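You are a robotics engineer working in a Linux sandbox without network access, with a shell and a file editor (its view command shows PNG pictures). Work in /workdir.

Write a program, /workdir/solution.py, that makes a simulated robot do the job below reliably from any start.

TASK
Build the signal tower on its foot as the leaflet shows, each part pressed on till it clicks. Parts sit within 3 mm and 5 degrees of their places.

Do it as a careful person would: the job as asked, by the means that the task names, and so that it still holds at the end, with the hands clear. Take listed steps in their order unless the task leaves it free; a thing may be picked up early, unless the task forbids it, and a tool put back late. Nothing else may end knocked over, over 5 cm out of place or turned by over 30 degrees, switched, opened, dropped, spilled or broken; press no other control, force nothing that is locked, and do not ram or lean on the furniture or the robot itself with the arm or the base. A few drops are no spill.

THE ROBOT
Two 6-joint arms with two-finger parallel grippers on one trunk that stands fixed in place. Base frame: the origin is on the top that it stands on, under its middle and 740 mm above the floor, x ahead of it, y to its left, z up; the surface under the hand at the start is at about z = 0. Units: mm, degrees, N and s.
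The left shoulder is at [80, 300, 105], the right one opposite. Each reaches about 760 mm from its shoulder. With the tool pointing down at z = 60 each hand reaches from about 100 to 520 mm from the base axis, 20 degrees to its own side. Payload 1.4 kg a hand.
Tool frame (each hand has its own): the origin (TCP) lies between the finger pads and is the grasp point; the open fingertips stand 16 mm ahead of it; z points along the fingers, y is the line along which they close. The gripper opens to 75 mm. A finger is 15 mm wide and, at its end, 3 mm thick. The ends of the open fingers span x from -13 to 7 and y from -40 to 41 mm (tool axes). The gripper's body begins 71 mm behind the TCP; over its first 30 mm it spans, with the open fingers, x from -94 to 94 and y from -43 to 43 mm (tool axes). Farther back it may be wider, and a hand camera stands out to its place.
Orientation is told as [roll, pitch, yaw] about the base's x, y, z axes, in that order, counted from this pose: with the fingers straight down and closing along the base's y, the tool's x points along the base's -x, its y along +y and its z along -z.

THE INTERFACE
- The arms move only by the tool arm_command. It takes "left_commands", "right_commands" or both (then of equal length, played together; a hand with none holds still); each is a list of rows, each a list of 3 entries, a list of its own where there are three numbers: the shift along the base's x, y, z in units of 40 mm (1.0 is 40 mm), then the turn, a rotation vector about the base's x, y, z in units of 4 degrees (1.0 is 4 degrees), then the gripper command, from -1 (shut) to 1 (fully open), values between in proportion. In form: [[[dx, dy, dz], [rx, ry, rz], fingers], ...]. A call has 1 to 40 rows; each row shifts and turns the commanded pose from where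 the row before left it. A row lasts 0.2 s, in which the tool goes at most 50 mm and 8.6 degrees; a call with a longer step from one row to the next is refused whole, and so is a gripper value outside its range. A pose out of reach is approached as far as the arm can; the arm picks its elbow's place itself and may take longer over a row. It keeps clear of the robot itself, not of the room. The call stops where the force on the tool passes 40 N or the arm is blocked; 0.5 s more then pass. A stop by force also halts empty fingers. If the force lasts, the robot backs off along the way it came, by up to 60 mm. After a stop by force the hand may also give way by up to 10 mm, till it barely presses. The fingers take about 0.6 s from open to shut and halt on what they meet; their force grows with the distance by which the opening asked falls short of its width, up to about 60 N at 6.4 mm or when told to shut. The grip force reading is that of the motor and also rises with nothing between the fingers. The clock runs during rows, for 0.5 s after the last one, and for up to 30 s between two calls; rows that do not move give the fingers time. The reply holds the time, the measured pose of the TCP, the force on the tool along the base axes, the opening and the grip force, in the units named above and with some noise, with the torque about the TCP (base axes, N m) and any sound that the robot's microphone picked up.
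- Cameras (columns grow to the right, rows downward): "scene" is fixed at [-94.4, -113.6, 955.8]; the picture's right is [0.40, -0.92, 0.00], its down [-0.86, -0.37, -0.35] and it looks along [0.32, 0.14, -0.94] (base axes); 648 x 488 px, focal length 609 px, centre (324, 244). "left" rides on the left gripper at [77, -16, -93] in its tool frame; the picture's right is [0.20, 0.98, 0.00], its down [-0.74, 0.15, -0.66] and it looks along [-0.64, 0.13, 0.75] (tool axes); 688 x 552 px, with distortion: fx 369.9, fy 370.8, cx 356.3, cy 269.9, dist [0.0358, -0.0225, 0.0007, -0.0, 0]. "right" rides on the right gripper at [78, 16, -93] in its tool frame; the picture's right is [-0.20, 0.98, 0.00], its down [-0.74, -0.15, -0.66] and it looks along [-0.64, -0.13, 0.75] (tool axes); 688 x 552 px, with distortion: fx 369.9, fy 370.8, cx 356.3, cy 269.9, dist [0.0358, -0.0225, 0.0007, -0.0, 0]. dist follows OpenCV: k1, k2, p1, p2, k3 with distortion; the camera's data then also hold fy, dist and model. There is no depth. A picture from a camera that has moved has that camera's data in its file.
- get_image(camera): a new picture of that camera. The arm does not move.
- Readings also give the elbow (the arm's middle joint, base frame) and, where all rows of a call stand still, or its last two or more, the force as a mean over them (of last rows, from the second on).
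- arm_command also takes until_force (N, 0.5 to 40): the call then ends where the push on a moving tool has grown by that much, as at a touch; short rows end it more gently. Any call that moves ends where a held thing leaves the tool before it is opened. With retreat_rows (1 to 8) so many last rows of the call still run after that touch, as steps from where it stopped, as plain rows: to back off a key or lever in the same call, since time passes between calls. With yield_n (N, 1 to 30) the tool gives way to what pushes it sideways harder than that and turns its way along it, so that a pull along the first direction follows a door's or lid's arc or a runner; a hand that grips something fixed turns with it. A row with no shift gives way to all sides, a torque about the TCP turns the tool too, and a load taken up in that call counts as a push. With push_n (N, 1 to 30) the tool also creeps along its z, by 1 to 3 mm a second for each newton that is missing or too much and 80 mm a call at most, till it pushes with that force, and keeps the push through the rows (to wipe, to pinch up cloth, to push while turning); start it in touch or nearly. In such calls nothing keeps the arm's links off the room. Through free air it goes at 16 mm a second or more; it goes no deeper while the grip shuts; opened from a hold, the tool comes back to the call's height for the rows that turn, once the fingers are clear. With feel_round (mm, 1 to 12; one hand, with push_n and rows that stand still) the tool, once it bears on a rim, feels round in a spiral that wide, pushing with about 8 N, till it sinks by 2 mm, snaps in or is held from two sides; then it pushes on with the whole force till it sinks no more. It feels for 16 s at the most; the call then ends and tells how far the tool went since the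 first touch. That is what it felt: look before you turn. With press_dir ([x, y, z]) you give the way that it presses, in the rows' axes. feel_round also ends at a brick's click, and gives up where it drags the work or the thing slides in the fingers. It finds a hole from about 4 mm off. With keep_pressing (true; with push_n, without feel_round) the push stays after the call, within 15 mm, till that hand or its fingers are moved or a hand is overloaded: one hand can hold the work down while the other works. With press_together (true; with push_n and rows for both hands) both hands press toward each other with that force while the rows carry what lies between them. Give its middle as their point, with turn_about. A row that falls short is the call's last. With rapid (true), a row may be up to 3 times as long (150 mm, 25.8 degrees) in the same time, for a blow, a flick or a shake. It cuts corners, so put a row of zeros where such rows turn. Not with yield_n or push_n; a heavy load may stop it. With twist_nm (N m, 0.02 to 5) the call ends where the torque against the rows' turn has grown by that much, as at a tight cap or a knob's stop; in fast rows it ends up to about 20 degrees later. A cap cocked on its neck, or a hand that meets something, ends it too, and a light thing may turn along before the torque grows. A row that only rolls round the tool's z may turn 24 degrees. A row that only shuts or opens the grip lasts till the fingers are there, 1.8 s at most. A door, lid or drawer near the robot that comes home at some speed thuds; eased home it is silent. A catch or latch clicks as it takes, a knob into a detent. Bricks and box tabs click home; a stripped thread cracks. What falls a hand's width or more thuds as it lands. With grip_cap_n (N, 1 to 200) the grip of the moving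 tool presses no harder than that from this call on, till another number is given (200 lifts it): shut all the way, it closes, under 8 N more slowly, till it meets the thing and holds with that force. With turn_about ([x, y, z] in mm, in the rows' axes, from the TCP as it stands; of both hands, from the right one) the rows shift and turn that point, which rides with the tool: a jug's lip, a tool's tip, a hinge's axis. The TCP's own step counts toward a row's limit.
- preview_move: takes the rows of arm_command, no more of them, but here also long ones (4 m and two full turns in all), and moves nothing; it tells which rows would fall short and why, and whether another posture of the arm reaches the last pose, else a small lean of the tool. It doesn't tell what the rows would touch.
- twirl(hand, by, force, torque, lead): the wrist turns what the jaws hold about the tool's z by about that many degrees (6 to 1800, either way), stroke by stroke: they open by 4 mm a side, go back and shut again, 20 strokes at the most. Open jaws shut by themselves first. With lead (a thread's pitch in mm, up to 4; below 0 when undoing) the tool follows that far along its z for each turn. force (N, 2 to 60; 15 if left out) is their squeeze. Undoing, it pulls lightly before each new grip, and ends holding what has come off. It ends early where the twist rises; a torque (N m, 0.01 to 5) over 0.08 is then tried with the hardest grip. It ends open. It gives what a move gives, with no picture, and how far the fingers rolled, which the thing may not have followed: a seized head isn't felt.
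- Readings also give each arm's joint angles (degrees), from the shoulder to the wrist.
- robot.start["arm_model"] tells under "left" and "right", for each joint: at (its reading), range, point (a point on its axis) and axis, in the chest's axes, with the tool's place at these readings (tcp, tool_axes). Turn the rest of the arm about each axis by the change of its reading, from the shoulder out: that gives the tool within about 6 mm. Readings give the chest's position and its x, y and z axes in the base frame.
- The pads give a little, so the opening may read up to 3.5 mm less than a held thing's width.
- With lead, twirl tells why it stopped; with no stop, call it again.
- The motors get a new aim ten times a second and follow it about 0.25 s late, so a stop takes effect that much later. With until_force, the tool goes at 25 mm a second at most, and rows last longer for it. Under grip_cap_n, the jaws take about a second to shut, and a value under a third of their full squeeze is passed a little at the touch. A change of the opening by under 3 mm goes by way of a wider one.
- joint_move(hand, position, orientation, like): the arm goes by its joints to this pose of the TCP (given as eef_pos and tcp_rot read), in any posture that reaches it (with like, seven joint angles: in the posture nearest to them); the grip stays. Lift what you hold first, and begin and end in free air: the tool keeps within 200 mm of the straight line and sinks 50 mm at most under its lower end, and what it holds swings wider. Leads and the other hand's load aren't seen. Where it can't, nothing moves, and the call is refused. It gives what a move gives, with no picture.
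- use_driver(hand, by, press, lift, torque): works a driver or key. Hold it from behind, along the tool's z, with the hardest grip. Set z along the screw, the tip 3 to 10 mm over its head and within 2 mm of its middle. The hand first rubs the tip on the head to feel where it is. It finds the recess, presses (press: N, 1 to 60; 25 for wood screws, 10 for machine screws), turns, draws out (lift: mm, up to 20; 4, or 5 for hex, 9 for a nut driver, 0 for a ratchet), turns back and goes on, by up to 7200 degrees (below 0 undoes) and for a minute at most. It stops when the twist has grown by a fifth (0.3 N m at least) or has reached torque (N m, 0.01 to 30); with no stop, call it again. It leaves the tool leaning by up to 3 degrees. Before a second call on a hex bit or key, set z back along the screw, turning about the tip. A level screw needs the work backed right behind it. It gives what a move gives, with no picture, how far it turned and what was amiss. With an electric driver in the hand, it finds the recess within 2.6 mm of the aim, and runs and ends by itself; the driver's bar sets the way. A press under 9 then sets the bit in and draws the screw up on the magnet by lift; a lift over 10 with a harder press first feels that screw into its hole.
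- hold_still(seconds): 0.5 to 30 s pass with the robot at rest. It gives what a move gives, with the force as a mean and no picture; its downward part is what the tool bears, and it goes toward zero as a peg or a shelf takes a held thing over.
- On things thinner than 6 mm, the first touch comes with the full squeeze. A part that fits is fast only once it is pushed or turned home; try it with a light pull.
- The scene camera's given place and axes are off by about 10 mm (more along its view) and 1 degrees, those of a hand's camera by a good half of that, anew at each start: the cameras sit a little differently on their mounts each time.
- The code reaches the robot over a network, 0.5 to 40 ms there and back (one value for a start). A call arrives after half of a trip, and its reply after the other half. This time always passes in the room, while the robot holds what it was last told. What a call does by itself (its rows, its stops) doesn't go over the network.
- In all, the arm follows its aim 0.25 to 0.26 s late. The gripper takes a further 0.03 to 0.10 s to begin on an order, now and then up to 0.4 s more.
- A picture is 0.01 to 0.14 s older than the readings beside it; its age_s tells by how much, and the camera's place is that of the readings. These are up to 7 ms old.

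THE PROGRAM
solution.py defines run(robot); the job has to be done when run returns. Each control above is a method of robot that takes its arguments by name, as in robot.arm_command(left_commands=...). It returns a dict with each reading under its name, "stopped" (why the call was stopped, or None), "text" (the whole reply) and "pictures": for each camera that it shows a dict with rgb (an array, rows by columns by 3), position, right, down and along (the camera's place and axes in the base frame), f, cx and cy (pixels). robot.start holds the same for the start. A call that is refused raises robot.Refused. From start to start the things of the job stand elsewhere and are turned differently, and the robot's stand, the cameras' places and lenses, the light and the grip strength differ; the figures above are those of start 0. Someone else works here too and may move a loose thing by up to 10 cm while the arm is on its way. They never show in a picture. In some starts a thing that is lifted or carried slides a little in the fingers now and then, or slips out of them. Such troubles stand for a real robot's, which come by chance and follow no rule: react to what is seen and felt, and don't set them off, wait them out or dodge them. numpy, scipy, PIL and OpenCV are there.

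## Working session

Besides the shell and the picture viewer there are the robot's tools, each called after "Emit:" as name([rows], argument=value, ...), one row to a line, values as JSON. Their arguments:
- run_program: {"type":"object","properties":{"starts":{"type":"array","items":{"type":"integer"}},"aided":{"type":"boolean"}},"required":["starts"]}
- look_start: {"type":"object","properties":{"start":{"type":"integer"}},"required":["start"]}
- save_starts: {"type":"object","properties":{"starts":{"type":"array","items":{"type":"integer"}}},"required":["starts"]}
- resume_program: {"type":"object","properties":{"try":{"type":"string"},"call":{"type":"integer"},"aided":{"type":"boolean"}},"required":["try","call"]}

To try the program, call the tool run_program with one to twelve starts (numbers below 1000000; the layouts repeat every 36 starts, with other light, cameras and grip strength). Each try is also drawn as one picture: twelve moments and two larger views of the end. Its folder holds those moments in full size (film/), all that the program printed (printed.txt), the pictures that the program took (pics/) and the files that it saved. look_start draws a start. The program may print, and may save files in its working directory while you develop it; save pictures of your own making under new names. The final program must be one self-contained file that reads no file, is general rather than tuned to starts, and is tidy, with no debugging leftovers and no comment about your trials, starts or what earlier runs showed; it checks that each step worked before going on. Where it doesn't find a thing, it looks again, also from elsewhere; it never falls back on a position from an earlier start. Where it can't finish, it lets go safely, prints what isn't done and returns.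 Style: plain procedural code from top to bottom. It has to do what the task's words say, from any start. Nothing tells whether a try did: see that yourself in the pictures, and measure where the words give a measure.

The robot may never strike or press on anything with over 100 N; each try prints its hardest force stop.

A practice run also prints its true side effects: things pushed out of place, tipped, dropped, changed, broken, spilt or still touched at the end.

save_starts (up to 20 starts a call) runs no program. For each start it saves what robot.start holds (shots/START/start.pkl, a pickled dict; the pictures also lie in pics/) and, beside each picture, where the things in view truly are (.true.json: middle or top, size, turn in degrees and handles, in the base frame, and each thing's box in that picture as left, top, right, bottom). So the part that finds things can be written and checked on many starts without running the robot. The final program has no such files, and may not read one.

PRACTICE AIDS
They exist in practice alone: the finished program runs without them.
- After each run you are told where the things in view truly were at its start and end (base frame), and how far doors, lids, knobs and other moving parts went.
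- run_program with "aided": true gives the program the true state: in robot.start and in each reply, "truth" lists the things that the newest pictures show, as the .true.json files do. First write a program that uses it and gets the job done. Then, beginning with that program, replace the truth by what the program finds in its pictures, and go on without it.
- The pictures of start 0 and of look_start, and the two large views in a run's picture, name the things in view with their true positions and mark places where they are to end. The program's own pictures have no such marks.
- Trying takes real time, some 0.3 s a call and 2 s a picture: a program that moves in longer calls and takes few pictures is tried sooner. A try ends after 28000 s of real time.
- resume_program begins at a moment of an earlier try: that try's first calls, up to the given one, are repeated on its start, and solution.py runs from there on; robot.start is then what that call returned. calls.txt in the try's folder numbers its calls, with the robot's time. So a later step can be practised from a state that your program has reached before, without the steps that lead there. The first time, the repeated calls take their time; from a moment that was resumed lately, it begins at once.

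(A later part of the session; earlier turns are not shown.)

```bash
cd /workdir && cat src/g_job.py
```

```text
# ---------------------------------------------------------------- planning

def others(*names):
    return [p for name, p in S['parts'].items() if name not in names]


def table_stances(hand, name, place, leans, count, parts, limits=ROOMY):
    return stances(hand, place, (kind_of(name)['grasp'] + 2, HOVER), leans, count, parts, limits)


def tower_stances(hand, count, leans=TOWER_LEANS, limits=ROOMY):
    kind = kind_of(ORDER[count])
    heights = (seat_height(count) + kind['grasp'], tower_height(count) + kind['grasp'] + 25)
    return stances(hand, S['foot'], heights, leans, max(count - 1, 0), others(*ORDER[:count + 1]), limits)


def direct_plan(name, place):
    """The best (comfort, hand, heading, lean) to take a part from a place onto the tower in its turn."""
    count, plans = ORDER.index(name), []
    for hand in HANDS:
        drops = tower_stances(hand, count)
        if drops:
            grasps = table_stances(hand, name, place, list(drops), count, others(*ORDER[:count + 1]))
            plans += [(comfort + drops[lean][0], hand, yaw, lean) for lean, (comfort, yaw) in grasps.items()]
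    return max(plans, default=None)


def free_spots(name):
    """Free places on the table in front of the robot, the roomiest and handiest first."""
    foot, spots = S['foot'], []
    for p in (np.array([x, y, 0.0]) for x in range(100, 421, 20) for y in range(-300, 241, 20)):
        room = min([norm(p - q) for q in others(name)] + [norm(p - foot) - 45]
                   + [norm(p[:2] - q) - 70 for q in [(0, 0)] + [arm_base(hand) for hand in HANDS]]
                   + [to_board(p, board) + 20 for board in S['boards']]
                   + [norm((p - spot)[:2]) + 50 for _, spot, _, _ in S['failed']])
        if room > 80:
            spots.append((min(room, 110) - norm(p - foot) / 10, p))
    return [p for _, p in sorted(spots, key=lambda spot: -spot[0])]


def drop_spots(hand, name, lean, limits):
    """Places and headings for this hand to put a part down at."""
    for p in free_spots(name)[:120]:
        for _, yaw in table_stances(hand, name, p, [lean], S['built'], others(name), limits).values():
            yield p, yaw


def interim_spot(hand, name, lean):
    """A place and a heading to put a part down at, so that it can go onto the tower from there."""
    return next((spot for spot in drop_spots(hand, name, lean, ROOMY) if direct_plan(name, spot[0])), None)


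def relay_plan(name, limits):
    """The best (comfort, hand, heading, lean) to move a part to a handier place."""
    grasps = [(comfort, hand, yaw, lean) for hand in HANDS for lean, (comfort, yaw)
              in table_stances(hand, name, S['parts'][name], TABLE_LEANS, S['built'], others(name), limits).items()]
    return next((plan for plan in sorted(grasps, reverse=True) if interim_spot(plan[1], name, plan[3])), None)


def next_pick():
    """The part to take next, and how. Parts that are hard to get at are moved while the tower is low."""
    left = ORDER[S['built']:]
    for name in left:
        if name in S['parts'] and not direct_plan(name, S['parts'][name]):
            plan = relay_plan(name, ROOMY) or name == left[0] and relay_plan(name, TIGHT)
            if plan:
                return name, plan
    plan = direct_plan(left[0], S['parts'][left[0]])
    if not plan:
        S['failed'] = []
        raise RuntimeError(f'no hand can get at the {left[0]}')
    return left[0], plan


# ---------------------------------------------------------------- the steps of the job

def visit(hand, spot, height, leans):
    """Takes an open hand to a height over a spot of the table, if it can get there."""
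    views = [(*view, lean) for lean, view in stances(hand, spot, (height,), leans, S['built'], None, ROOMY).items()]
    if views:
        S['grip'][hand] = OPEN
        travel(hand, spot + height * UP, *max(views)[1:])
    return bool(views)


def search(names):
    """Looks from more and more places till these parts are all on the map."""
    scan_scene()
    for x, y in [(x, y) for x in (200, 340, 40) for y in (-160, 160, -330, 330, 0, -460, 460)]:
        hand = 'left' if y > 0 else 'right'
        if not all(name in S['parts'] for name in names) and visit(hand, np.array([x, y, 0.0]), 125, (0, 10)):
            scan_scene()
            scan_below(hand, look(hand))


def find_boards(view):
    """Finds the leaflets in the scene camera's picture; tells whether the tower's one shows."""
    score, board = find_board(view, -320, 240)
    if score > 0.3:
        next_score, next_board = find_board(view, 520, 900)
        S['boards'] = [np.array(board), np.array(next_board if next_score > 0.4 else (board[0] - 50, 580, 0))]
    return score > 0.3


def find_foot(view, tilt):
    """Finds the foot in a picture that may be askew by tilt; tells whether it shows."""
    view, shape = masked(view, board_corners(S['boards'][0])), tower_shape(0)
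    fits = [refine(view, shape, p, np.eye(3), (p, np.eye(3)), (10, 10, 1, 0.3, 0.3, 3)) if tilt == 0
            else locate(view, shape, p, np.eye(3), 16, tilt)
            for p in rough_places(view, shape, np.array([250, 0, seat_height(0)]), np.eye(3), 220, 0)]
    foot = max(fits, key=lambda fit: fit['score'], default=dict(share=0))
    if foot['share'] > 0.55:
        S['foot'] = foot['p'] * [1, 1, 0]
    return foot['share'] > 0.55


def find_fixtures():
    """Finds the leaflets and the foot; where they do not show, the hands draw back and look too."""
    for attempt in range(3):
        for hand, side in HANDS.items():
            if attempt and pose(hand)[0][2] < 180:
                nudge(hand, (-50, 0, 30), turn_of(attitude(25 * side * attempt, 10 * attempt) @ pose(hand)[1].T))
        view = without_robot(scene_view(), HANDS)
        if find_boards(view) and (find_foot(view, 0) or attempt and any(find_foot(look(hand), 6) for hand in HANDS)):
            return
    raise RuntimeError('the leaflet or the foot does not show')


def survey():
    """Finds the fixtures and the parts, and ties the scene camera and the hands to the foot."""
    for hand in HANDS:
        if hand not in S['mount']:
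            calibrate(hand)
    find_fixtures()
    scan_scene()
    for hand in HANDS:
        park(hand)
    scan_scene()
    for share, hand in zip((1, 0.5), sorted(HANDS, key=lambda hand: norm(S['foot'][:2] - arm_base(hand)))):
        if visit(hand, S['foot'], 90, (15, 25)):
            see_tower(hand, look(hand), 0, 70)
            shift = S['error'][hand][0] * [-share, -share, 0]
            S['error'] = {side: (offset + shift * offset.any(), bend) for side, (offset, bend) in S['error'].items()}
            S['scene shift'], S['foot'] = S['scene shift'] + shift, S['foot'] + shift
            S['boards'] = [board + shift for board in S['boards']]
            S['parts'] = {name: p + shift for name, p in S['parts'].items()}
    S['surveyed'] = True
    search(ORDER)


def lower(hand, goal, R, within):
    """Goes down to a pose at the table, or as near as it gets where it meets the table a little early."""
    try:
        reach(hand, goal, R, within, 8)
    except RuntimeError:
        if norm(pose(hand)[0] - goal) > 9 or S['reply']['stopped']:
            raise
        nudge(hand, 4 * UP, pace=2)


def grasp(hand, name, place, axes, R, height):
    """Lowers the open fingers round a part that stands at a place, and shuts them on it at a height above that."""
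    lower(hand, place + height * axes[:, 2] - R @ PAD, R, 1.2)
    p, R = pose(hand)
    fingers(hand, 0)
    if not 44 < S['reply'][hand + '_finger_gap'] < 53:
        raise RuntimeError(f'the fingers did not close on the {name}')
    S['held'] = dict(hand=hand, name=name, p=(place - p) @ R, R=R.T @ axes)


def held_lean():
    """How the fingers lean when the part that they hold is upright."""
    x, _, z = S['held']['R'][:, 2]
    return np.degrees(np.arctan2(-x, -z))


def pick(hand, name, yaw, lean):
    """Takes a part from the table."""
    R = attitude(yaw, lean)
    S['grip'][hand] = OPEN
    travel(hand, S['parts'][name] + HOVER * UP, yaw, lean)
    expected, place = S['parts'][name], see_part(hand, look(hand), name, 36)
    if norm(place - expected) > 20:
        raise RuntimeError(f'the {name} has been moved')
    for height in (kind_of(name)['height'] + 10, grasp_height(name, lean) + 5):
        p, goal = pose(hand)[0], place + height * UP - R @ PAD
        if norm((goal - p)[:2]) > 5:
            reach(hand, np.r_[goal[:2], p[2]], R, 4)
        reach(hand, goal, R, 2.5)
        place = see_part(hand, look(hand), name, 6)
    grasp(hand, name, place, np.eye(3), R, grasp_height(name, lean))
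    del S['parts'][name]
    nudge(hand, HOVER * UP)
    see_held(hand, look(hand))


def bring_held(hand, target, within):
    """Moves the held part, upright, to stand at target."""
    held, (_, R) = S['held'], pose(hand)
    if tilt_of(R @ held['R']) > 1:
        R = between(R @ held['R'][:, 2], UP) @ R
    reach(hand, target - R @ held['p'], R, within, 8)


def let_go(hand):
    """Opens the fingers by stages, so that the part slides down between them without a kick."""
    S['held'] = None
    for gap in (46, 53, 66):
        fingers(hand, gap)


def put_down(hand, place, yaw):
    """Sets the held part down on a free place of the table."""
    name = S['held']['name']
    travel(hand, place + (HOVER + kind_of(name)['grasp']) * UP, yaw, held_lean())
    see_held(hand, look(hand))
    bring_held(hand, place + 12 * UP, 2)
    R = pose(hand)[1]
    lower(hand, place + UP - R @ S['held']['p'], R, 2)
    let_go(hand)
    S['parts'][name] = place
    nudge(hand, HOVER * UP)
    see_part(hand, look(hand), name, 16)


def mount(hand, yaw):
    """Lines the held part up with the tower and lets it go onto the spigot.

    The part does not touch the tower while it is gripped, for a push from the side opens the joints below.
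    """
    count, name = S['built'], S['held']['name']
    top, last, snaps = tower_height(count) - seat_height(count), 7.5, clicks()
    travel(hand, S['foot'] + (tower_height(count) + kind_of(name)['grasp'] + 28) * UP, yaw, held_lean())
    seat = see_tower(hand, see_held(hand, look(hand)), count, 30)
    for height in [top + 9] + [13] * (top > 5) + [last] * 5:
        bring_held(hand, seat + height * UP, 0.6 if height == last else 2)
        see_tower(hand, see_held(hand, look(hand)), count, 4)
        p, R = pose(hand)
        off = p + R @ S['held']['p'] - seat
        if height == last and norm(off[:2]) < 1 and off[2] < last + 2 and tilt_of(R @ S['held']['R']) < 2:
            break
    S.update(built=count + 1, presses=0, awaited=snaps + 1)
    let_go(hand)


def see_top(hand, gap):
    """Lifts the fingers over the part that was put on last, sets them to a gap, and gives its place and axes."""
    count, R = S['built'] - 1, pose(hand)[1]
    reach(hand, S['foot'] + (tower_height(count + 1) + 10) * UP - R @ TIP, R, 3, 8)
    fingers(hand, gap)
    view = look(hand)
    fit = near_or_far(view, ORDER[count], S['foot'] + (seat_height(count) + 1) * UP, np.eye(3), 12)
    if fit['share'] < 0.55:
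        see_tower(hand, view, count, 12)
        S.update(built=count, awaited=0)
        raise RuntimeError(f'the {ORDER[count]} has not stayed on the tower')
    return fit['p'], fit['R']


def push(hand, newtons, steps, snaps, before=None):
    """Pushes down with the fingertips, harder by steps, till more than so many joints have clicked; then eases off.

    A push from the side would open the joints below. So the aim goes just the way that the arm yields,
    and with a picture from before the touch it is steered against the tower's sway.
    """
    p, R = pose(hand)
    start, drag, shift, spin = p + R @ TIP, R[:, 2] * [0.3, 0.3, 0], np.zeros(3), np.zeros(3)
    for _ in range(steps):
        p, R = pose(hand)
        if clicks() > snaps or norm((p + R @ TIP - start)[:2]) > 8 or S['reply'][hand + '_force'][2] > 17:
            break
        aside = np.clip(drag - 0.7 * sway(before), -0.6, 0.6) if before else 0
        step, roll = give(hand, aside - newtons * UP)
        nudge(hand, step, roll, 2)
        shift, spin = shift + step, spin + roll
    nudge(hand, max(-1.5, 6 + shift[2]) * UP - shift, -spin, 2)


def press(hand, top):
    """Presses on the tower's top with the fingertips."""
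    R, snaps = pose(hand)[1], clicks()
    touch = top + 1.5 * UP - R @ TIP - 2.5 * unit(R[:, 0] * [1, 1, 0])
    reach(hand, touch + 3.5 * UP, R, 1.2, 4)
    before = without_robot(scene_view(), HANDS, 1.1)
    nudge(hand, (touch - pose(hand)[0]) * UP, pace=2)
    push(hand, 1, 22, snaps, before)
    nudge(hand, 12 * UP, pace=4)


def refasten(count):
    """Grips a low part of the finished tower from the side and pushes it home again.

    A joint that has let go does not click under a push that comes through the parts above it.
    """
    place = S['foot'] + (seat_height(count + 1) - 6) * UP
    plans = [(comfort, hand, yaw) for hand in HANDS
             for comfort, yaw in stances(hand, place, (0, 50), [SIDE_LEAN], count + 1, [], TIGHT, 1.1).values()]
    if not plans:
        S['to repair'].pop(0)
        raise RuntimeError(f'no hand can get at the {ORDER[count]}')
    _, hand, yaw = max(plans)
    R, away = attitude(yaw, SIDE_LEAN), UP + 1.1 * turn(yaw * UP)[:, 0]
    S['grip'][hand] = OPEN
    travel(hand, place + 50 * away, yaw, SIDE_LEAN)
    for span, goal in ((40, place + 30 * away), (8, place + 5 * away), (4, place)):
        see_tower(hand, look(hand), len(ORDER), span, 10)
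        reach(hand, goal - R @ PAD, R, span / 4, 8)
    S['to repair'].pop(0)
    snaps, heard = clicks(), len(S['sounds'])
    fingers(hand, 54)
    fingers(hand, 44)
    push(hand, 0.3, 11, snaps)
    fingers(hand, OPEN)
    nudge(hand, 50 * away, pace=8)
    if 'pop' in (S['sounds'][heard:] if count else S['sounds'][heard:][-1:]):
        S['to repair'].insert(0, 0)             # the joint on the foot is the first to let go


def fasten(hand):
    """Presses the part that was put on last till it clicks; takes it up again if it sits askew or will not click."""
    count, name = S['built'] - 1, ORDER[S['built'] - 1]
    place, axes = see_top(hand, 33 if name.endswith('lens') else 0)
    off = place - S['foot'] - seat_height(count) * UP
    if S['presses'] < 2 and tilt_of(axes) < 5 and norm(off[:2]) < 6 and off[2] < 7:
        S['presses'] += 1
        press(hand, place + kind_of(name)['height'] * axes[:, 2])
        return
    fingers(hand, OPEN)
    (p, R), height = pose(hand), 0.6 * kind_of(name)['rise']
    reach(hand, np.r_[(place + height * axes[:, 2] - R @ PAD)[:2], p[2]], R)
    grasp(hand, name, place, axes, R, height)
    S.update(built=count, awaited=0)
    nudge(hand, (tower_height(count) - seat_height(count) + 20) * UP, pace=3)
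    raise RuntimeError(f'the {name} did not sit right')


def open_joints():
    return S['built'] - clicks() + S['sounds'].count('pop')


def set_aside():
    """Puts the held part down, if it can where it will go onto the tower from."""
    hand, name, lean = S['held']['hand'], S['held']['name'], held_lean()
    spot = interim_spot(hand, name, lean) or next(drop_spots(hand, name, lean, TIGHT), None)
    if not spot:
        S['failed'] = []
        raise RuntimeError(f'there is no place for the {name}')
    put_down(hand, *spot)


def fetch():
    """Picks up the part that is due, or one that has to be moved first."""
    due = ORDER[S['built']]
    search([due])
    if due not in S['parts']:
        S['not there'] = []
        raise RuntimeError(f'the {due} does not show anywhere')
    name, (_, hand, yaw, lean) = next_pick()
    pick(hand, name, yaw, lean)


def next_step():
    """Does the next thing that the job needs."""
    if not S['surveyed']:
        survey()
    elif S['held']:
        hand, lean = S['held']['hand'], held_lean()
        drops = S['held']['name'] == ORDER[S['built']] and tower_stances(hand, S['built'], [lean], (3, 2, 7.5))
        if drops:
            mount(hand, drops[lean][1])
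        else:
            set_aside()
    elif clicks() < S['awaited']:
        fasten(S['hand'])
    elif S['built'] < len(ORDER):
        fetch()
    else:
        S['to repair'] = S['to repair'] or list(range(len(ORDER)))
        refasten(S['to repair'][0])


def back_off():
    """After a mishap: marks the stance as a bad one, opens empty fingers and lifts the hand that moved last."""
    hand = S['hand']
    S['failed'] += [S.pop('stance')] if 'stance' in S else []
    with suppress(RuntimeError):
        if not S['held']:
            fingers(hand, OPEN)
        if pose(hand)[0][2] < max(90, tower_height(S['built']) + 50):
            nudge(hand, 50 * UP, pace=10)


def leave():
    """Puts down what is still held, and takes the hands clear."""
    for _ in range(4):
        try:
            if S['held']:
                set_aside()
            for hand in sorted(HANDS, key=lambda hand: hand != S['hand']):
                park(hand)
            return
        except RuntimeError as trouble:
            print(trouble)
            back_off()


def not_done():
    """What the job still lacks, in words."""
    lacks = [f'the {name} is not on the tower' for name in ORDER[S['built']:]]
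    return lacks + [f'{open_joints()} of the joints did not click'] * (open_joints() > 0)


def begin(robot):
    S.update({'robot': robot, 'reply': robot.start, 'model': robot.start['arm_model'], 'mount': {}, 'park': {},
              'error': dict.fromkeys(HANDS, (np.zeros(3), np.eye(3))), 'grip': dict.fromkeys(HANDS, OPEN),
              'parts': {}, 'not there': [], 'failed': [], 'scene shift': np.zeros(3), 'foot yaw': 0,
              'surveyed': False, 'built': 0, 'sounds': [], 'awaited': 0, 'to repair': [],
              'held': None, 'hand': 'left'})
    for hand, yaw in (('left', 20), ('right', 0)):
        R = attitude(yaw, 20)
        p = np.r_[arm_base(hand), 190] + turn(yaw * UP)[:, 0] * 210
        S['park'][hand] = inverse(hand, p[None], R[None])[0][0]


def run(robot):
    begin(robot)
    mishaps = 0
    for _ in range(100):
        if not not_done() or mishaps > 25:
            break
        try:
            next_step()
        except RuntimeError as trouble:
            print(trouble)
            mishaps += 1
            back_off()
    if 'foot' in S:
        leave()
    print('not done: ' + '; '.join(not_done()) if not_done() else 'the tower is built, and every joint has clicked')
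```

```bash
cd /workdir && cat src/a_head.py && cat src/e_move.py
```

```text
"""Builds the signal tower on its foot, part by part, and presses each part on till it clicks.

Lengths are in mm and angles in degrees, in the robot's base frame. The scene camera finds
the things roughly; each grasp and each joint is then lined up with the hand's own camera.
"""
import re
from contextlib import suppress

import cv2
import numpy as np
from scipy.sparse.csgraph import dijkstra
from scipy.spatial.distance import cdist
from scipy.spatial.transform import Rotation

# The parts in the leaflet's order.
ORDER = ['black base', 'green lamp', 'green lens', 'yellow lamp', 'yellow lens',
         'red lamp', 'red lens', 'grey buzzer', 'white cap']

# For each kind, about its own axis: how much it adds to the tower, its full height, the height
# at which the fingertips grasp it, its solids (radius, bottom, top) and its edges (radius, height).
KINDS = {
    'foot': dict(rise=26, height=36, solids=[(12.4, 6, 26), (9, 26, 35.2)],
                 rings=[(12.5, 6), (12.3, 25.8), (9, 26), (8.7, 35.2)]),
    'base': dict(rise=24, height=29, grasp=5, solids=[(24.9, 0, 23.6), (20, 24, 27.8), (18.8, 28, 29)],
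                 rings=[(24.9, 0), (24.75, 24), (20, 24), (20.1, 27.8), (18.8, 29), (13.2, 29), (6.6, 29)]),
    'lamp': dict(rise=12, height=38, grasp=2, solids=[(24.9, 0, 11.6), (20.1, 12, 15.8), (18.8, 16, 17), (7.9, 17, 37)],
                 rings=[(25, 0), (24.65, 12), (20.1, 12), (20.2, 15.8), (18.8, 17), (8, 17), (7.9, 37), (6.9, 38)]),
    'lens': dict(rise=32, height=37, grasp=8, solids=[(24.8, 0, 31.8), (20, 32, 35.8), (18.8, 36, 37)],
                 rings=[(25.05, -0.2), (25, 32), (20.1, 32), (20.1, 35.9), (18.8, 37), (15.85, 37)]),
    'buzzer': dict(rise=22, height=27, grasp=4, solids=[(25.1, 0, 21.6), (20, 22, 25.8), (18.8, 26, 27)],
                   rings=[(25, 0), (24.7, 22), (20.1, 22), (20.1, 25.8), (18.8, 27)]),
    'cap': dict(rise=17, height=17, grasp=1.5, solids=[(25.1, 0, 11)], rings=[(25.15, -0.2), (24.95, 11.1)],
                dome=(25, 6.5, 10.5)),
}
RADIUS = 25                                     # of every part
BOARD = (155, 210, 265)                         # a leaflet's slanted face: depth, half width, height
TABLE = ((-110, -560), (540, 560))              # the corners of where things are looked for
SIDE_WALL = 515                                 # the room between the foot and the bench's right wall
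LOW_THINGS = 42                                 # nothing that lies on the table is higher

# The robot: its mast as cylinders (x, y, radius, top), an arm's base as a box (half depth, half width, top),
# an arm as balls (joint, share of the way to the next joint, radius), and about how far a degree
# of each joint moves the hand.
MAST = [(0, 0, 48, 95), (-15, 0, 38, 170), (-70, 0, 50, 330)]
ARM_BASE = (38, 107, 55)
ARM_BALLS = [(1, 0, 40), (1, 0.15, 36), (1, 0.3, 36), (1, 0.45, 36), (1, 0.6, 36), (1, 0.75, 36), (1, 0.9, 52),
             (1, 1, 52), (2, 0.15, 52), (2, 0.35, 36), (2, 0.5, 36), (2, 0.65, 36), (2, 0.8, 36), (2, 1, 46),
             (3, 0.6, 42), (3, 1.2, 42)]
REACH_OF_JOINTS = np.array([6, 6, 5, 4, 3, 1.5])
STIFFNESS_OF_JOINTS = 9000 * np.array([40, 40, 40, 1, 1, 1])        # N mm / rad
HANDS = {'left': -1, 'right': 1}                # the side of the tool's y that its camera is on
JOINTS = [0, 1, 3, 4, 5, 6]                     # the readings that belong to moving joints
OPEN = 75                                       # the full opening of the fingers
PAD = np.array([-1, 0, 17.0])                   # the middle of the fingertips, in the tool frame
TIP = np.array([3, 0, 17.0])                    # their edge that is lowest when they lean
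UP = np.array([0, 0, 1.0])
DOWN = np.diag([-1.0, 1, -1])                   # the tool's axes with the fingers straight down

WINDOW = 14                                     # pixels that a shape is shifted each way in a close search
HOVER = 68                                      # the fingertips' height before and after a grasp
TOWER_LEANS = (10, 20, 25, 30, 35)              # how the fingers may lean at the tower
TABLE_LEANS = (-20, -10, 0) + TOWER_LEANS + (40,)
SIDE_LEAN = -53                                 # for a grip round the standing tower
ROOMY, TIGHT = (3, 7, 15), (-3, 3, 7.5)         # least room (mm), least slack of the joints, step of the heading

S = {}                                          # the robot, its last reply and what is known


# ---------------------------------------------------------------- geometry

def unit(v):
    return v / np.maximum(np.linalg.norm(v, axis=-1, keepdims=True), 1e-9)


def norm(v):
    return np.linalg.norm(v, axis=-1)


def turn(vector):
    return Rotation.from_rotvec(np.asarray(vector, float), degrees=True).as_matrix()


def turn_of(matrix):
    return Rotation.from_matrix(matrix).as_rotvec(degrees=True)


def between(a, b):
    """The shortest turn from direction a to direction b."""
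    axis = np.cross(a, b)
    return turn(unit(axis) * np.degrees(np.arctan2(norm(axis), a @ b)))


def attitude(yaw, lean):
    """The tool's axes with the fingers leaning forward from straight down, heading along yaw."""
    return turn(np.multiply.outer(yaw, UP)) @ turn(np.multiply.outer(lean, [0, -1, 0])) @ DOWN


def tilt_of(R):
    return norm(turn_of(between(R[:, 2], UP)))


def kind_of(name):
    return KINDS[name.split()[-1]]


def grasp_height(name, lean):
    """How far above a part's bottom the middle of the leaning fingertips takes it."""
    return kind_of(name)['grasp'] + 5.5 * np.abs(np.sin(np.radians(lean)))


def seat_height(count):
    """Where the next part sits on a tower of so many parts."""
    return sum(kind_of(name)['rise'] for name in ['foot'] + ORDER[:count])


def tower_height(count):
    last = kind_of((['foot'] + ORDER)[count])
    return seat_height(count) - last['rise'] + last['height']


# ---------------------------------------------------------------- moving

def reading(hand):
    """The TCP and the tool's axes as the motors tell them."""
    R = Rotation.from_euler('xyz', S['reply'][hand + '_tcp_rot'], degrees=True).as_matrix() @ DOWN
    return np.array(S['reply'][hand + '_eef_pos']), R


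def pose(hand):
    """The TCP and the tool's axes, set right by what the hand's camera saw last."""
    (p, R), (offset, bend) = reading(hand), S['error'][hand]
    return p + offset, R @ bend


def ask(control, **arguments):
    """Calls a control of the robot, and notes the joints that are heard to click home or to let go."""
    try:
        reply = getattr(S['robot'], control)(**arguments)
    except S['robot'].Refused as refusal:
        raise RuntimeError(f'the robot refused a call: {refusal}') from None
    S['sounds'] += re.findall('snap|pop', ' '.join(re.findall('heard:(.*)', reply['text'])))
    return reply


def clicks():
    return S['sounds'].count('snap')


def send(hand, shifts, turns):
    """Plays rows of shifts and turns, and checks that the arm got through with what it holds."""
    grip = 2 * S['grip'][hand] / OPEN - 1
    rows = [[(shift / 40).tolist(), (spin / 4).tolist(), grip] for shift, spin in zip(shifts, turns)]
    S['hand'] = hand
    for first in range(0, len(rows), 40):
        S['reply'] = ask('arm_command', **{hand + '_commands': rows[first:first + 40]})
        if S['held'] and S['held']['hand'] == hand and S['reply'][hand + '_finger_gap'] < 8:
            lost, S['held'] = S['held']['name'], None
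            raise RuntimeError(f'the {lost} slipped out of the fingers')
        if S['reply']['stopped'] or 'out of reach' in S['reply']['text']:
            raise RuntimeError(f"the {hand} arm stopped: {S['reply']['stopped'] or 'out of reach'}")


def nudge(hand, shift, spin=(0, 0, 0), pace=15):
    """Moves the commanded pose in a straight line, by at most pace a row."""
    count = 1 + int(max(norm(shift) / pace, norm(spin) / 4))
    send(hand, [np.divide(shift, count)] * count, [np.divide(spin, count)] * count)


def reach(hand, p, R, within=1.5, pace=15):
    """Goes straight to a pose, and makes up for what the soft joints fall short or overshoot."""
    p_now, R_now = pose(hand)
    nudge(hand, p - p_now, turn_of(R @ R_now.T), pace)
    extra = np.zeros(3)
    for attempt in range(6):
        miss = p - pose(hand)[0]
        if norm(miss[:2]) < within and abs(miss[2]) < max(within, 1.2):
            return
        if norm(miss) > 15 or S['reply'][hand + '_force'][2] > 12:
            raise RuntimeError(f'something holds the {hand} hand back')
        if attempt < 5:
            nudge(hand, 0.7 * miss, pace=1.5)
            extra += 0.7 * miss
    if norm(extra) > 3:
        nudge(hand, -0.7 * extra, pace=2)       # the hand does not follow, so it must not go on pushing


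def fingers(hand, gap):
    S['grip'][hand] = gap
    send(hand, np.zeros((3, 3)), np.zeros((3, 3)))


def go_to_angles(hand, goal):
    held = S['held'] if S['held'] and S['held']['hand'] == hand else None
    load = None
    if held:
        P = np.vstack([circle(15, z, 15)[:, :3] for z in (10, kind_of(held['name'])['height'] - 10)])
        load = np.c_[P @ held['R'].T + held['p'], np.full(len(P), 10)]
    path = route(hand, goal, load)
    if path is None:
        raise RuntimeError(f'the {hand} arm has no clear way')
    _, _, p, R = forward(hand, path)
    effort = np.maximum(norm(np.diff(p, axis=0)) / 28, norm(turn_of(R[1:] @ R[:-1].transpose(0, 2, 1))) / 6)
    progress = np.r_[0, np.cumsum(effort + 1e-6)]
    times = np.linspace(0, progress[-1], 2 + int(progress[-1]))
    _, _, p, R = forward(hand, np.transpose([np.interp(times, progress, column) for column in path.T]))
    p[0], R[0] = pose(hand)
    send(hand, np.diff(p, axis=0), turn_of(R[1:] @ R[:-1].transpose(0, 2, 1)))


def park(hand):
    if norm((joint_angles(hand) - S['park'][hand]) * REACH_OF_JOINTS) > 30:
        go_to_angles(hand, S['park'][hand])


def travel(hand, p, yaw, lean):
    """Takes the fingertips to a point above the low things, with the other arm out of the way."""
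    S['stance'] = hand, p, yaw, lean
    park(other_hand(hand))
    R = attitude(yaw, lean)
    angles, slack = inverse(hand, (p - R @ PAD)[None], R[None])
    if slack[0] < 0:
        raise RuntimeError(f'the {hand} hand does not reach {p.round()}')
    go_to_angles(hand, angles[0])
```

```bash
cd /workdir && cat src/f_look.py && cat src/b_arm.py
```

```text
# ---------------------------------------------------------------- looking

# Corners of a finger (x, y beyond its pad, z), and its edges that the hand's camera shows:
# (corner, corner, 1 on the camera's side or -1 on the other, number of points).
FINGER = np.array([[4.9, 17.3, -36.1], [4.5, 7.3, -11], [4.2, 2.6, 16.8], [3.3, 0.1, 16.9], [-7.8, 0.6, 18],
                   [-20.7, 0.7, 4], [-43.5, 2.2, -21.2], [-6.6, -0.1, 16.3], [-19, -0.1, 2], [-36.7, 1.1, -17.7]])
FINGER_EDGES = [(0, 1, 1, 14), (1, 2, 1, 12), (2, 3, 1, 3), (3, 7, 1, 4), (7, 8, 1, 10), (8, 9, 1, 10),
                (0, 1, -1, 14), (1, 2, -1, 12), (2, 3, -1, 3), (3, 4, -1, 5), (4, 5, -1, 10), (5, 6, -1, 8)]


def fit_fingers(hand, picture):
    """Fits the outline of the open fingers: the share of it that lies on edges, and the view in the tool frame."""
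    view, (p, R) = view_of(picture), reading(hand)
    view.update(p=(view['p'] - p) @ R, R=view['R'] @ R)
    E = []
    for a, b, side, count in FINGER_EDGES:
        side *= HANDS[hand]
        edge = line(FINGER[a], FINGER[b], norm(FINGER[b] - FINGER[a]) / (count + 0.1))
        edge[:, 1] += S['reply'][hand + '_finger_gap'] / 2
        E.append(edge * [1, side, 1, -side, -1, -side])
    E = np.vstack(E)

    def moved(x):
        return dict(view, p=view['p'] + x[:3] @ view['R'], R=turn(x[3:]) @ view['R'])

    def fitted(x):
        stiffness = 1 / np.array([4, 4, 8, 0.5, 0.5, 0.5]) ** 2
        for span in (6, 4, 3, 2, 2, 1.5):
            uv, normal = edge_pixels(moved(x), E)
            offset, strength = nearest_edges(view, uv, normal, span)
            J = np.transpose([((project(moved(x + d), E[:, :3]) - uv) * normal).sum(1) for d in np.eye(6) / 100]) * 100
            weight = np.clip(strength / 0.15, 0, 1) ** 2 / (1 + (offset / (0.4 * span)) ** 2)
            x = x + np.linalg.solve(J.T @ (J * weight[:, None]) + np.diag(stiffness),
                                    J.T @ (weight * offset) - stiffness * x)
        return np.mean((np.abs(offset) < 1) & (strength > 0.03)), moved(x)

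    normal, grey, starts = edge_pixels(view, E)[1], view['image'].mean(2), []
    for depth in range(-24, 25, 3):
        shifts = np.array([(x, y, depth) for x in np.arange(-16, 16.1, 0.8) for y in np.arange(-16, 16.1, 0.8)])
        uv = project(view, E[:, :3] - (shifts @ view['R'])[:, None])
        scores = np.clip(sample(grey, uv + 3 * normal) - sample(grey, uv - 3 * normal), -0.1, 0.2).mean(1)
        starts.append((scores.max(), np.r_[shifts[scores.argmax()], 0, 0, 0]))
    return max((fitted(x) for _, x in sorted(starts, key=lambda start: -start[0])[:4]), key=lambda fit: fit[0])


def calibrate(hand):
    """Finds where the hand's camera truly sits in the tool frame."""
    fits = []
    while len(fits) < 4 and not any(share > 0.85 for share, _ in fits):
        if fits:
            nudge(hand, (-30, 0, 10), (0, -5, 0))
        fits.append(fit_fingers(hand, ask('get_image', camera=hand)['pictures'][hand]))
    _, view = max(fits, key=lambda fit: fit[0])
    S['mount'][hand] = view['p'], view['R']


def on_hand(view, hand):
    """The view with its camera where the hand now is."""
    (p, R), (place, axes) = pose(hand), S['mount'][hand]
    return dict(view, p=p + R @ place, R=axes @ R.T)


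def look(hand):
    return on_hand(view_of(ask('get_image', camera=hand)['pictures'][hand]), hand)


def level(hand, fit, known, axes):
    """Sets the hand's pose right by a fitted upright thing whose place is known along some axes; gives that place."""
    (p, R), (offset, bend) = pose(hand), S['error'][hand]
    righting = between(fit['R'][:, 2], UP)
    place = p + righting @ (fit['p'] - p)
    shift = (known - place) * axes
    S['error'][hand] = offset + shift, turn(turn_of(bend @ R.T @ righting @ R))
    return place + shift


def note(found):
    """Takes sightings of parts on the table into the map."""
    done = ORDER[:S['built']] + ([S['held']['name']] if S['held'] else [])
    for name, (score, p) in found.items():
        news = name not in S['parts'] and all(norm(q - p) > 35 for q in S['parts'].values())
        if name not in done and norm(p - S['foot']) > 55 and (score > 0.85 or news):
            S['parts'] = {other: q for other, q in S['parts'].items() if norm(q - p) > 35}
            S['parts'][name] = p


def table_only(view, hands):
    """The view without the robot, the leaflets and the tower."""
    view = without_robot(view, hands)
    for board in S['boards']:
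        view = masked(view, board_corners(board))
    return masked(view, np.vstack([circle(RADIUS, z, 8)[:, :3] for z in (0, tower_height(S['built']))]) + S['foot'])


def scene_view():
    view = view_of(ask('get_image', camera='scene')['pictures']['scene'])
    return dict(view, p=view['p'] + S['scene shift'])


def scan_scene():
    """Adds to the map what the scene camera shows, except where a hand has seen better."""
    found = find_parts(table_only(scene_view(), list(HANDS)), *TABLE)
    note({name: (score, p) for name, (score, p) in found.items()
          if not any(name == wrong and norm(p - q) < 30 for wrong, q in S['not there'])})


def scan_below(hand, view):
    p = pose(hand)[0][:2]
    note(find_parts(table_only(view, [hand]), p - 230, p + 230))


def is_part(view, name, fit):
    """Whether a fitted thing has this part's colour, and suits its shape better than any other."""
    kind = name.split()[-1]
    if kind in ('lamp', 'lens') and judge(view, kind, fit['p'], True).get(name, 0) < 0.5:
        return False
    rivals = [locate(view, KINDS[other], fit['p'], np.eye(3), 16, 6) for other in USUAL_EDGES if other != kind]
    return all(rival['score'] < 1.15 * fit['score'] for rival in rivals)


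def see_part(hand, view, name, span):
    """Measures a part on the table with the hand's camera, and gives its place."""
    fit = locate(view, kind_of(name), S['parts'][name], np.eye(3), span, 6 if span > 10 else 2)
    if fit['share'] < 0.45 or span > 10 and not is_part(view, name, fit):
        S['not there'].append((name, S['parts'].pop(name)))
        scan_below(hand, view)
        raise RuntimeError(f'the {name} is not where it was')
    S['parts'][name] = level(hand, fit, np.zeros(3), UP)
    return S['parts'][name]


def without_part(view, name, fit):
    r, low, high = kind_of(name)['solids'][0]
    return masked(view, np.vstack([circle(r + 1, z)[:, :3] for z in (low - 1, high)]) @ fit['R'].T + fit['p'])


def near_or_far(view, name, p, R, span):
    """Fits a part close to where it should be, unless one that has slid or tipped suits the picture clearly better."""
    fit = locate(view, kind_of(name), p, R, span, span / 2)
    if fit['share'] < 0.65:
        far = locate(view, kind_of(name), p, R, 16, 12)
        if far['score'] > 1.12 * fit['score']:
            return far
    return fit


def see_held(hand, view):
    """Measures how the part sits in the fingers; gives the view without it."""
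    held, (p, R) = S['held'], pose(hand)
    fit = near_or_far(view, held['name'], p + R @ held['p'], R @ held['R'], 4)
    if fit['share'] < 0.45:
        raise RuntimeError(f"the {held['name']} does not show between the fingers")
    held.update(p=(fit['p'] - p) @ R, R=turn(turn_of(R.T @ fit['R'])))
    return without_part(view, held['name'], fit)


def see_tower(hand, view, count, span, levels=4):
    """Measures the top of a tower of so many parts, and sets the hand's pose right by it."""
    seat, shape = S['foot'] + seat_height(count) * UP, tower_shape(count, levels)
    fit = locate(view, shape, seat, turn(S['foot yaw'] * UP), span, 6 if span > 10 else 1.5)
    if fit['share'] < 0.55 and span < 25:
        return see_tower(hand, view, count, 2.5 * span, levels)
    if fit['share'] < 0.55:
        fit = max(fit, locate(view, shape, seat, np.eye(3), 120, 6), key=lambda fit: fit['score'])
    if fit['share'] < (0.55 if count else 0.43):        # the bare foot is grey on grey
        raise RuntimeError('the top of the tower does not show')
    if 'marks' in shape:
        S['foot yaw'] = turn_of(fit['R'])[2]
    return level(hand, fit, seat, 1)


def sway(before):
    """How far the tower's top has bent aside since a picture of the scene camera; zero where too little shows."""
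    top, bottom = seat_height(S['built']), seat_height(0)
    P = np.vstack([circle(RADIUS + 2, z, 1)[:, :3] for z in range(bottom, max(seat_height(S['built'] - 1), 30))])
    P = P[P @ unit((before['p'] - S['foot']) * [1, 1, 0]) > -6] + S['foot']
    P = P[in_sight(before, project(before, P))]
    if len(P) < 500:
        return np.zeros(3)
    uv, lever = project(before, P), (P[:, 2:] - bottom) / (top - bottom)
    moves = [project(before, P + lever * direction / 2) - uv for direction in np.eye(3)[:2]]
    J = np.array([(sample(before['image'], uv - move) - sample(before['image'], uv + move)).ravel() for move in moves])
    change = scene_view()['image'] - before['image']
    change = sample(change - np.median(change, (0, 1)), uv).ravel()
    return np.r_[np.linalg.solve(J @ J.T + 0.5 * np.eye(2), J @ change), 0]
# ---------------------------------------------------------------- the arms' reach and room

def forward(hand, angles):
    """Joint points, joint axes, TCP and tool axes for rows of joint angles."""
    model = S['model'][hand]
    offset, bend = S['error'][hand]
    R, shift = np.tile(np.eye(3), (len(angles), 1, 1)), np.array(S['reply']['chest position'])
    points, axes = [], []
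    for angle, j in zip(angles.T, JOINTS):
        axis = unit(np.array(model['axis'][j]))
        points.append(R @ model['point'][j] + shift)
        axes.append(R @ axis)
        R = R @ turn(np.outer(angle - model['at'][j], axis))
        shift = points[-1] - R @ model['point'][j]
    points = np.stack(points, 1) + np.outer((0, 0, 0.5, 1, 1, 1), offset)
    return points, np.stack(axes, 1), R @ model['tcp'] + shift + offset, R @ np.transpose(model['tool_axes']) @ bend


def other_hand(hand):
    return 'left' if hand == 'right' else 'right'


def arm_base(hand):
    return np.array(S['model'][hand]['point'][0][:2])


def bearing(hand, p):
    d = np.asarray(p)[..., :2] - arm_base(hand)
    return np.degrees(np.arctan2(d[..., 1], d[..., 0]))


def joint_angles(hand):
    return np.array(S['reply'][hand + '_joint angles'])[JOINTS]


def slack_of(hand, angles):
    """How far each row of joint angles stays from the joints' limits."""
    low, high = np.array(S['model'][hand]['range'])[JOINTS].T
    return np.minimum(angles - low - [0, 0, 33, 0, 15, 0], high - angles).min(1)


def inverse(hand, p, R):
    """Joint angles for rows of poses, and their slack."""
    angles = np.tile([0, 25, 75, 60, 90, 0.0], (len(p), 1))
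    angles[:, 0] = bearing(hand, p) * S['model'][hand]['axis'][0][2]
    for _ in range(16):
        points, axes, p_now, R_now = forward(hand, angles)
        error = np.c_[p - p_now, 3.5 * turn_of(R @ R_now.transpose(0, 2, 1))]
        J = np.concatenate([np.cross(axes, p_now[:, None] - points) * np.pi / 180, 3.5 * axes], 2)
        step = np.linalg.solve(J @ J.transpose(0, 2, 1) + 0.03 * np.eye(6), J @ error[..., None])[..., 0]
        angles += step / np.maximum(np.abs(step).max(1, keepdims=True) / 25, 1)
    return angles, np.where(norm(error) < 1, slack_of(hand, angles), -99)


def hand_balls(hand, gap):
    """Balls (x, y, z, radius) in the tool frame that fill the fingers, the gripper and its camera."""
    balls = [(x, side * (gap + thick) / 2, z, thick / 2)
             for z, far, thick in ((15, -6, 4), (3, -17, 6), (-11, -29, 8), (-22, -38, 12),
                                   (-36, -54, 18), (-52, -72, 25))
             for x in np.linspace(5 - thick / 2, far, 2 - far // 22) for side in (-1, 1)]
    balls += [(x, y, -81, 20) for x in np.linspace(-12, -74, 4) for y in np.linspace(-50, 50, 5)]
    balls += [(-44, 0, z, 36) for z in (-115, -145, -175)]
    side = HANDS[hand]
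    return np.array(balls + [(88, 16 * side, -103, 26), (55, 12 * side, -120, 14), (20, 6 * side, -125, 16)])


def body(hand, angles, gap, load=None):
    """Centres (by rows of joint angles) and radii of the balls that fill an arm, from its shoulder out."""
    points, _, p, R = forward(hand, angles)
    balls = hand_balls(hand, gap) if load is None else np.vstack([hand_balls(hand, gap), load])
    links = [points[:, a] + share * (points[:, a + 1] - points[:, a]) for a, share, _ in ARM_BALLS]
    centres = np.concatenate([np.stack(links, 1), p[:, None] + balls[:, :3] @ R.transpose(0, 2, 1)], 1)
    return centres, np.r_[[radius for _, _, radius in ARM_BALLS], balls[:, 3]]


def to_post(P, x, y, radius, top):
    """The distance of points from an upright cylinder."""
    side, over = np.hypot(P[..., 0] - x, P[..., 1] - y) - radius, P[..., 2] - top
    return np.where((side > 0) & (over > 0), np.hypot(side, over), np.maximum(side, over))


def to_arm_base(P, hand):
    """The distance of points from the box round an arm's base, which the robot keeps its tools out of."""
    beyond = np.abs(P - np.r_[arm_base(hand), 0]) - ARM_BASE
    return norm(np.maximum(beyond, 0)) + np.minimum(beyond.max(-1), 0)


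def to_board(P, board):
    """The distance of points from a leaflet and what is behind it."""
    depth, half, height = BOARD
    Q = (P - [board[0], board[1], 0]) @ turn(board[2] * UP)
    return np.max([Q @ unit(np.array([-height, 0, depth])), np.abs(Q[..., 1]) - half, Q[..., 2] - height], 0)


def clearance(hand, angles, gap, count, other, parts=None, load=None):
    """For rows of joint angles, the least room round the arm, with a tower of count parts standing.

    other holds the other arm's joint angles. Without a list of the parts on the table,
    the whole table counts as covered by low things.
    """
    centres, radii = body(hand, angles, gap, load)
    x, y, _ = S['foot']
    tall = [to_post(centres, *post) for post in MAST + [(x, y, RADIUS, tower_height(count))]]
    tall += [to_board(centres, board) for board in S['boards']]
    tall += [centres[..., 1] - y + SIDE_WALL, S['boards'][0][0] + BOARD[0] - centres[..., 0]]
    gaps = [np.min(tall, 0) - 8]
    if parts is None:
        gaps.append(centres[..., 2] - LOW_THINGS)
    else:
        gaps += [to_post(centres, *p[:2], RADIUS, 38) for p in parts] + [centres[..., 2] + 20 * (radii < 14)]
    room = (np.min(gaps, 0) - radii).min(1)
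    tool, tool_radii = centres[:, len(ARM_BALLS):], radii[len(ARM_BALLS):]
    own = [to_post(tool, *arm_base(side), 48, 90) for side in HANDS]
    own += [to_arm_base(tool - S['error'][hand][0], side) + np.maximum(tool_radii - 12, 0) - margin
            for side, margin in ((hand, 0), (other_hand(hand), 9))]
    own += [norm(tool - centres[:, k, None]) - radius for k, radius in enumerate((54, 40, 36, 36, 36, 36))]
    room = np.minimum(room, (np.min(own, 0) - tool_radii).min(1))
    theirs, their_radii = body(other_hand(hand), other[None], OPEN)
    apart = cdist(centres.reshape(-1, 3), theirs[0]) - their_radii
    return np.minimum(room, (apart.min(1).reshape(len(angles), -1) - radii).min(1) - 10)


def stances(hand, place, heights, leans, count, parts, limits, slant=0):
    """For each lean that can put the fingertips at these heights over a place: (comfort, heading).

    With slant, the fingertips also lie ahead of the place by that share of the height.
    """
    least_room, least_slack, step = limits
    swing, lean = (a.ravel() for a in np.meshgrid(np.arange(-135, 136.0, step), leans))
    yaw = bearing(hand, place) + swing
    R = attitude(yaw, lean)
    room, slack = np.full((2, len(R)), 25.0)
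    for height in heights:
        tips = place + height * (UP + slant * turn(np.outer(yaw, UP))[:, :, 0])
        angles, limit = inverse(hand, tips - R @ PAD, R)
        slack = np.minimum(slack, limit)
        if slack.max() <= least_slack:
            return {}
        room = np.minimum(room, clearance(hand, angles, OPEN, count, S['park'][other_hand(hand)], parts))
    failures = np.zeros(len(R))
    for side, spot, bad_yaw, bad_lean in S['failed']:
        if side == hand and norm((spot - place)[:2]) < 60:
            failures += (np.abs(yaw - bad_yaw) < 20) & (np.abs(lean - bad_lean) < 8)
    stretch = max(norm(place[:2] - arm_base(hand)) - 470, 0)
    comfort = (room + np.minimum(room - 6, 0) + slack / 2 - np.abs(swing) / 10 - np.abs(lean - 20) / 4
               - stretch / 6 - 30 * failures)
    usable = [k for k in np.argsort(comfort) if room[k] > least_room and slack[k] > least_slack and failures[k] < 2]
    return {lean[k]: (comfort[k], yaw[k]) for k in usable}


def give(hand, force):
    """How far the soft arm's aim has to shift and turn for the fingertips to push with a force."""
    points, axes, p, R = (a[0] for a in forward(hand, joint_angles(hand)[None]))
    steps = np.cross(axes, p + R @ TIP - points) @ force / STIFFNESS_OF_JOINTS
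    return steps @ np.cross(axes, p - points), np.degrees(steps @ axes)


def waypoints(hand, ends, count):
    """Joint angles for a route to go through: its ends, ways out of these, and poses strewn round the arm's base."""
    _, _, p, R = forward(hand, ends)
    ways_out = [(x, y, z) for x, y in ((0, 0), (70, 0), (-70, 0), (0, 70), (0, -70)) for z in (12, 60)]
    exits, exit_slack = inverse(hand, (p[:, None] + ways_out).reshape(-1, 3), R.repeat(len(ways_out), 0))
    limits = np.transpose([(-75, 150), (120, 420), (85, 275), (-50, 50), (-20, 35)])
    yaw, far, high, swing, lean = np.random.default_rng(count).uniform(*limits, (count, 5)).T
    R = attitude(HANDS[hand] * yaw + swing, lean)
    tips = np.c_[arm_base(hand) + far[:, None] * turn(np.outer(HANDS[hand] * yaw, UP))[:, :2, 0], high]
    strewn, slack = inverse(hand, tips - R @ PAD, R)
    return np.vstack([ends, exits[exit_slack > 2]]), strewn[slack > 4]


def route(hand, goal, load):
    """Joint angles, in short steps, that lead an arm to a goal with as much room as can be had; or None."""
    other, gap = joint_angles(other_hand(hand)), max(S['reply'][hand + '_finger_gap'], S['grip'][hand])

    def room(angles):
        return clearance(hand, angles, gap, S['built'], other, load=load)

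    ends = np.array([joint_angles(hand), goal])
    room_at_ends = room(ends)
    for margin, count, hop in ((20, 400, 9000), (12, 400, 9000), (4, 400, 9000), (4, 3000, 200), (-3, 3000, 200)):
        near, strewn = waypoints(hand, ends, count)
        nodes = np.vstack([near, strewn[room(strewn) > margin]])
        apart = cdist(nodes * REACH_OF_JOINTS, nodes * REACH_OF_JOINTS)
        cost = 40 + apart + apart ** 2 / hop
        for _ in range(400):
            length, previous = dijkstra(cost, indices=1, return_predecessors=True)
            if np.isinf(length[0]):
                break
            path, node = [ends[:1]], 0
            while node != 1:
                leg = np.linspace(nodes[node], nodes[previous[node]], 2 + int(apart[node, previous[node]] / 15))
                from_ends = cdist(leg * REACH_OF_JOINTS, ends * REACH_OF_JOINTS)
                if (room(leg) < np.minimum(margin, (room_at_ends - 2 + 0.1 * from_ends).min(1))).any():
                    cost[node, previous[node]] = cost[previous[node], node] = np.inf
                    break
                path, node = path + [leg[1:]], previous[node]
            else:
                return np.vstack(path)
    return None
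```

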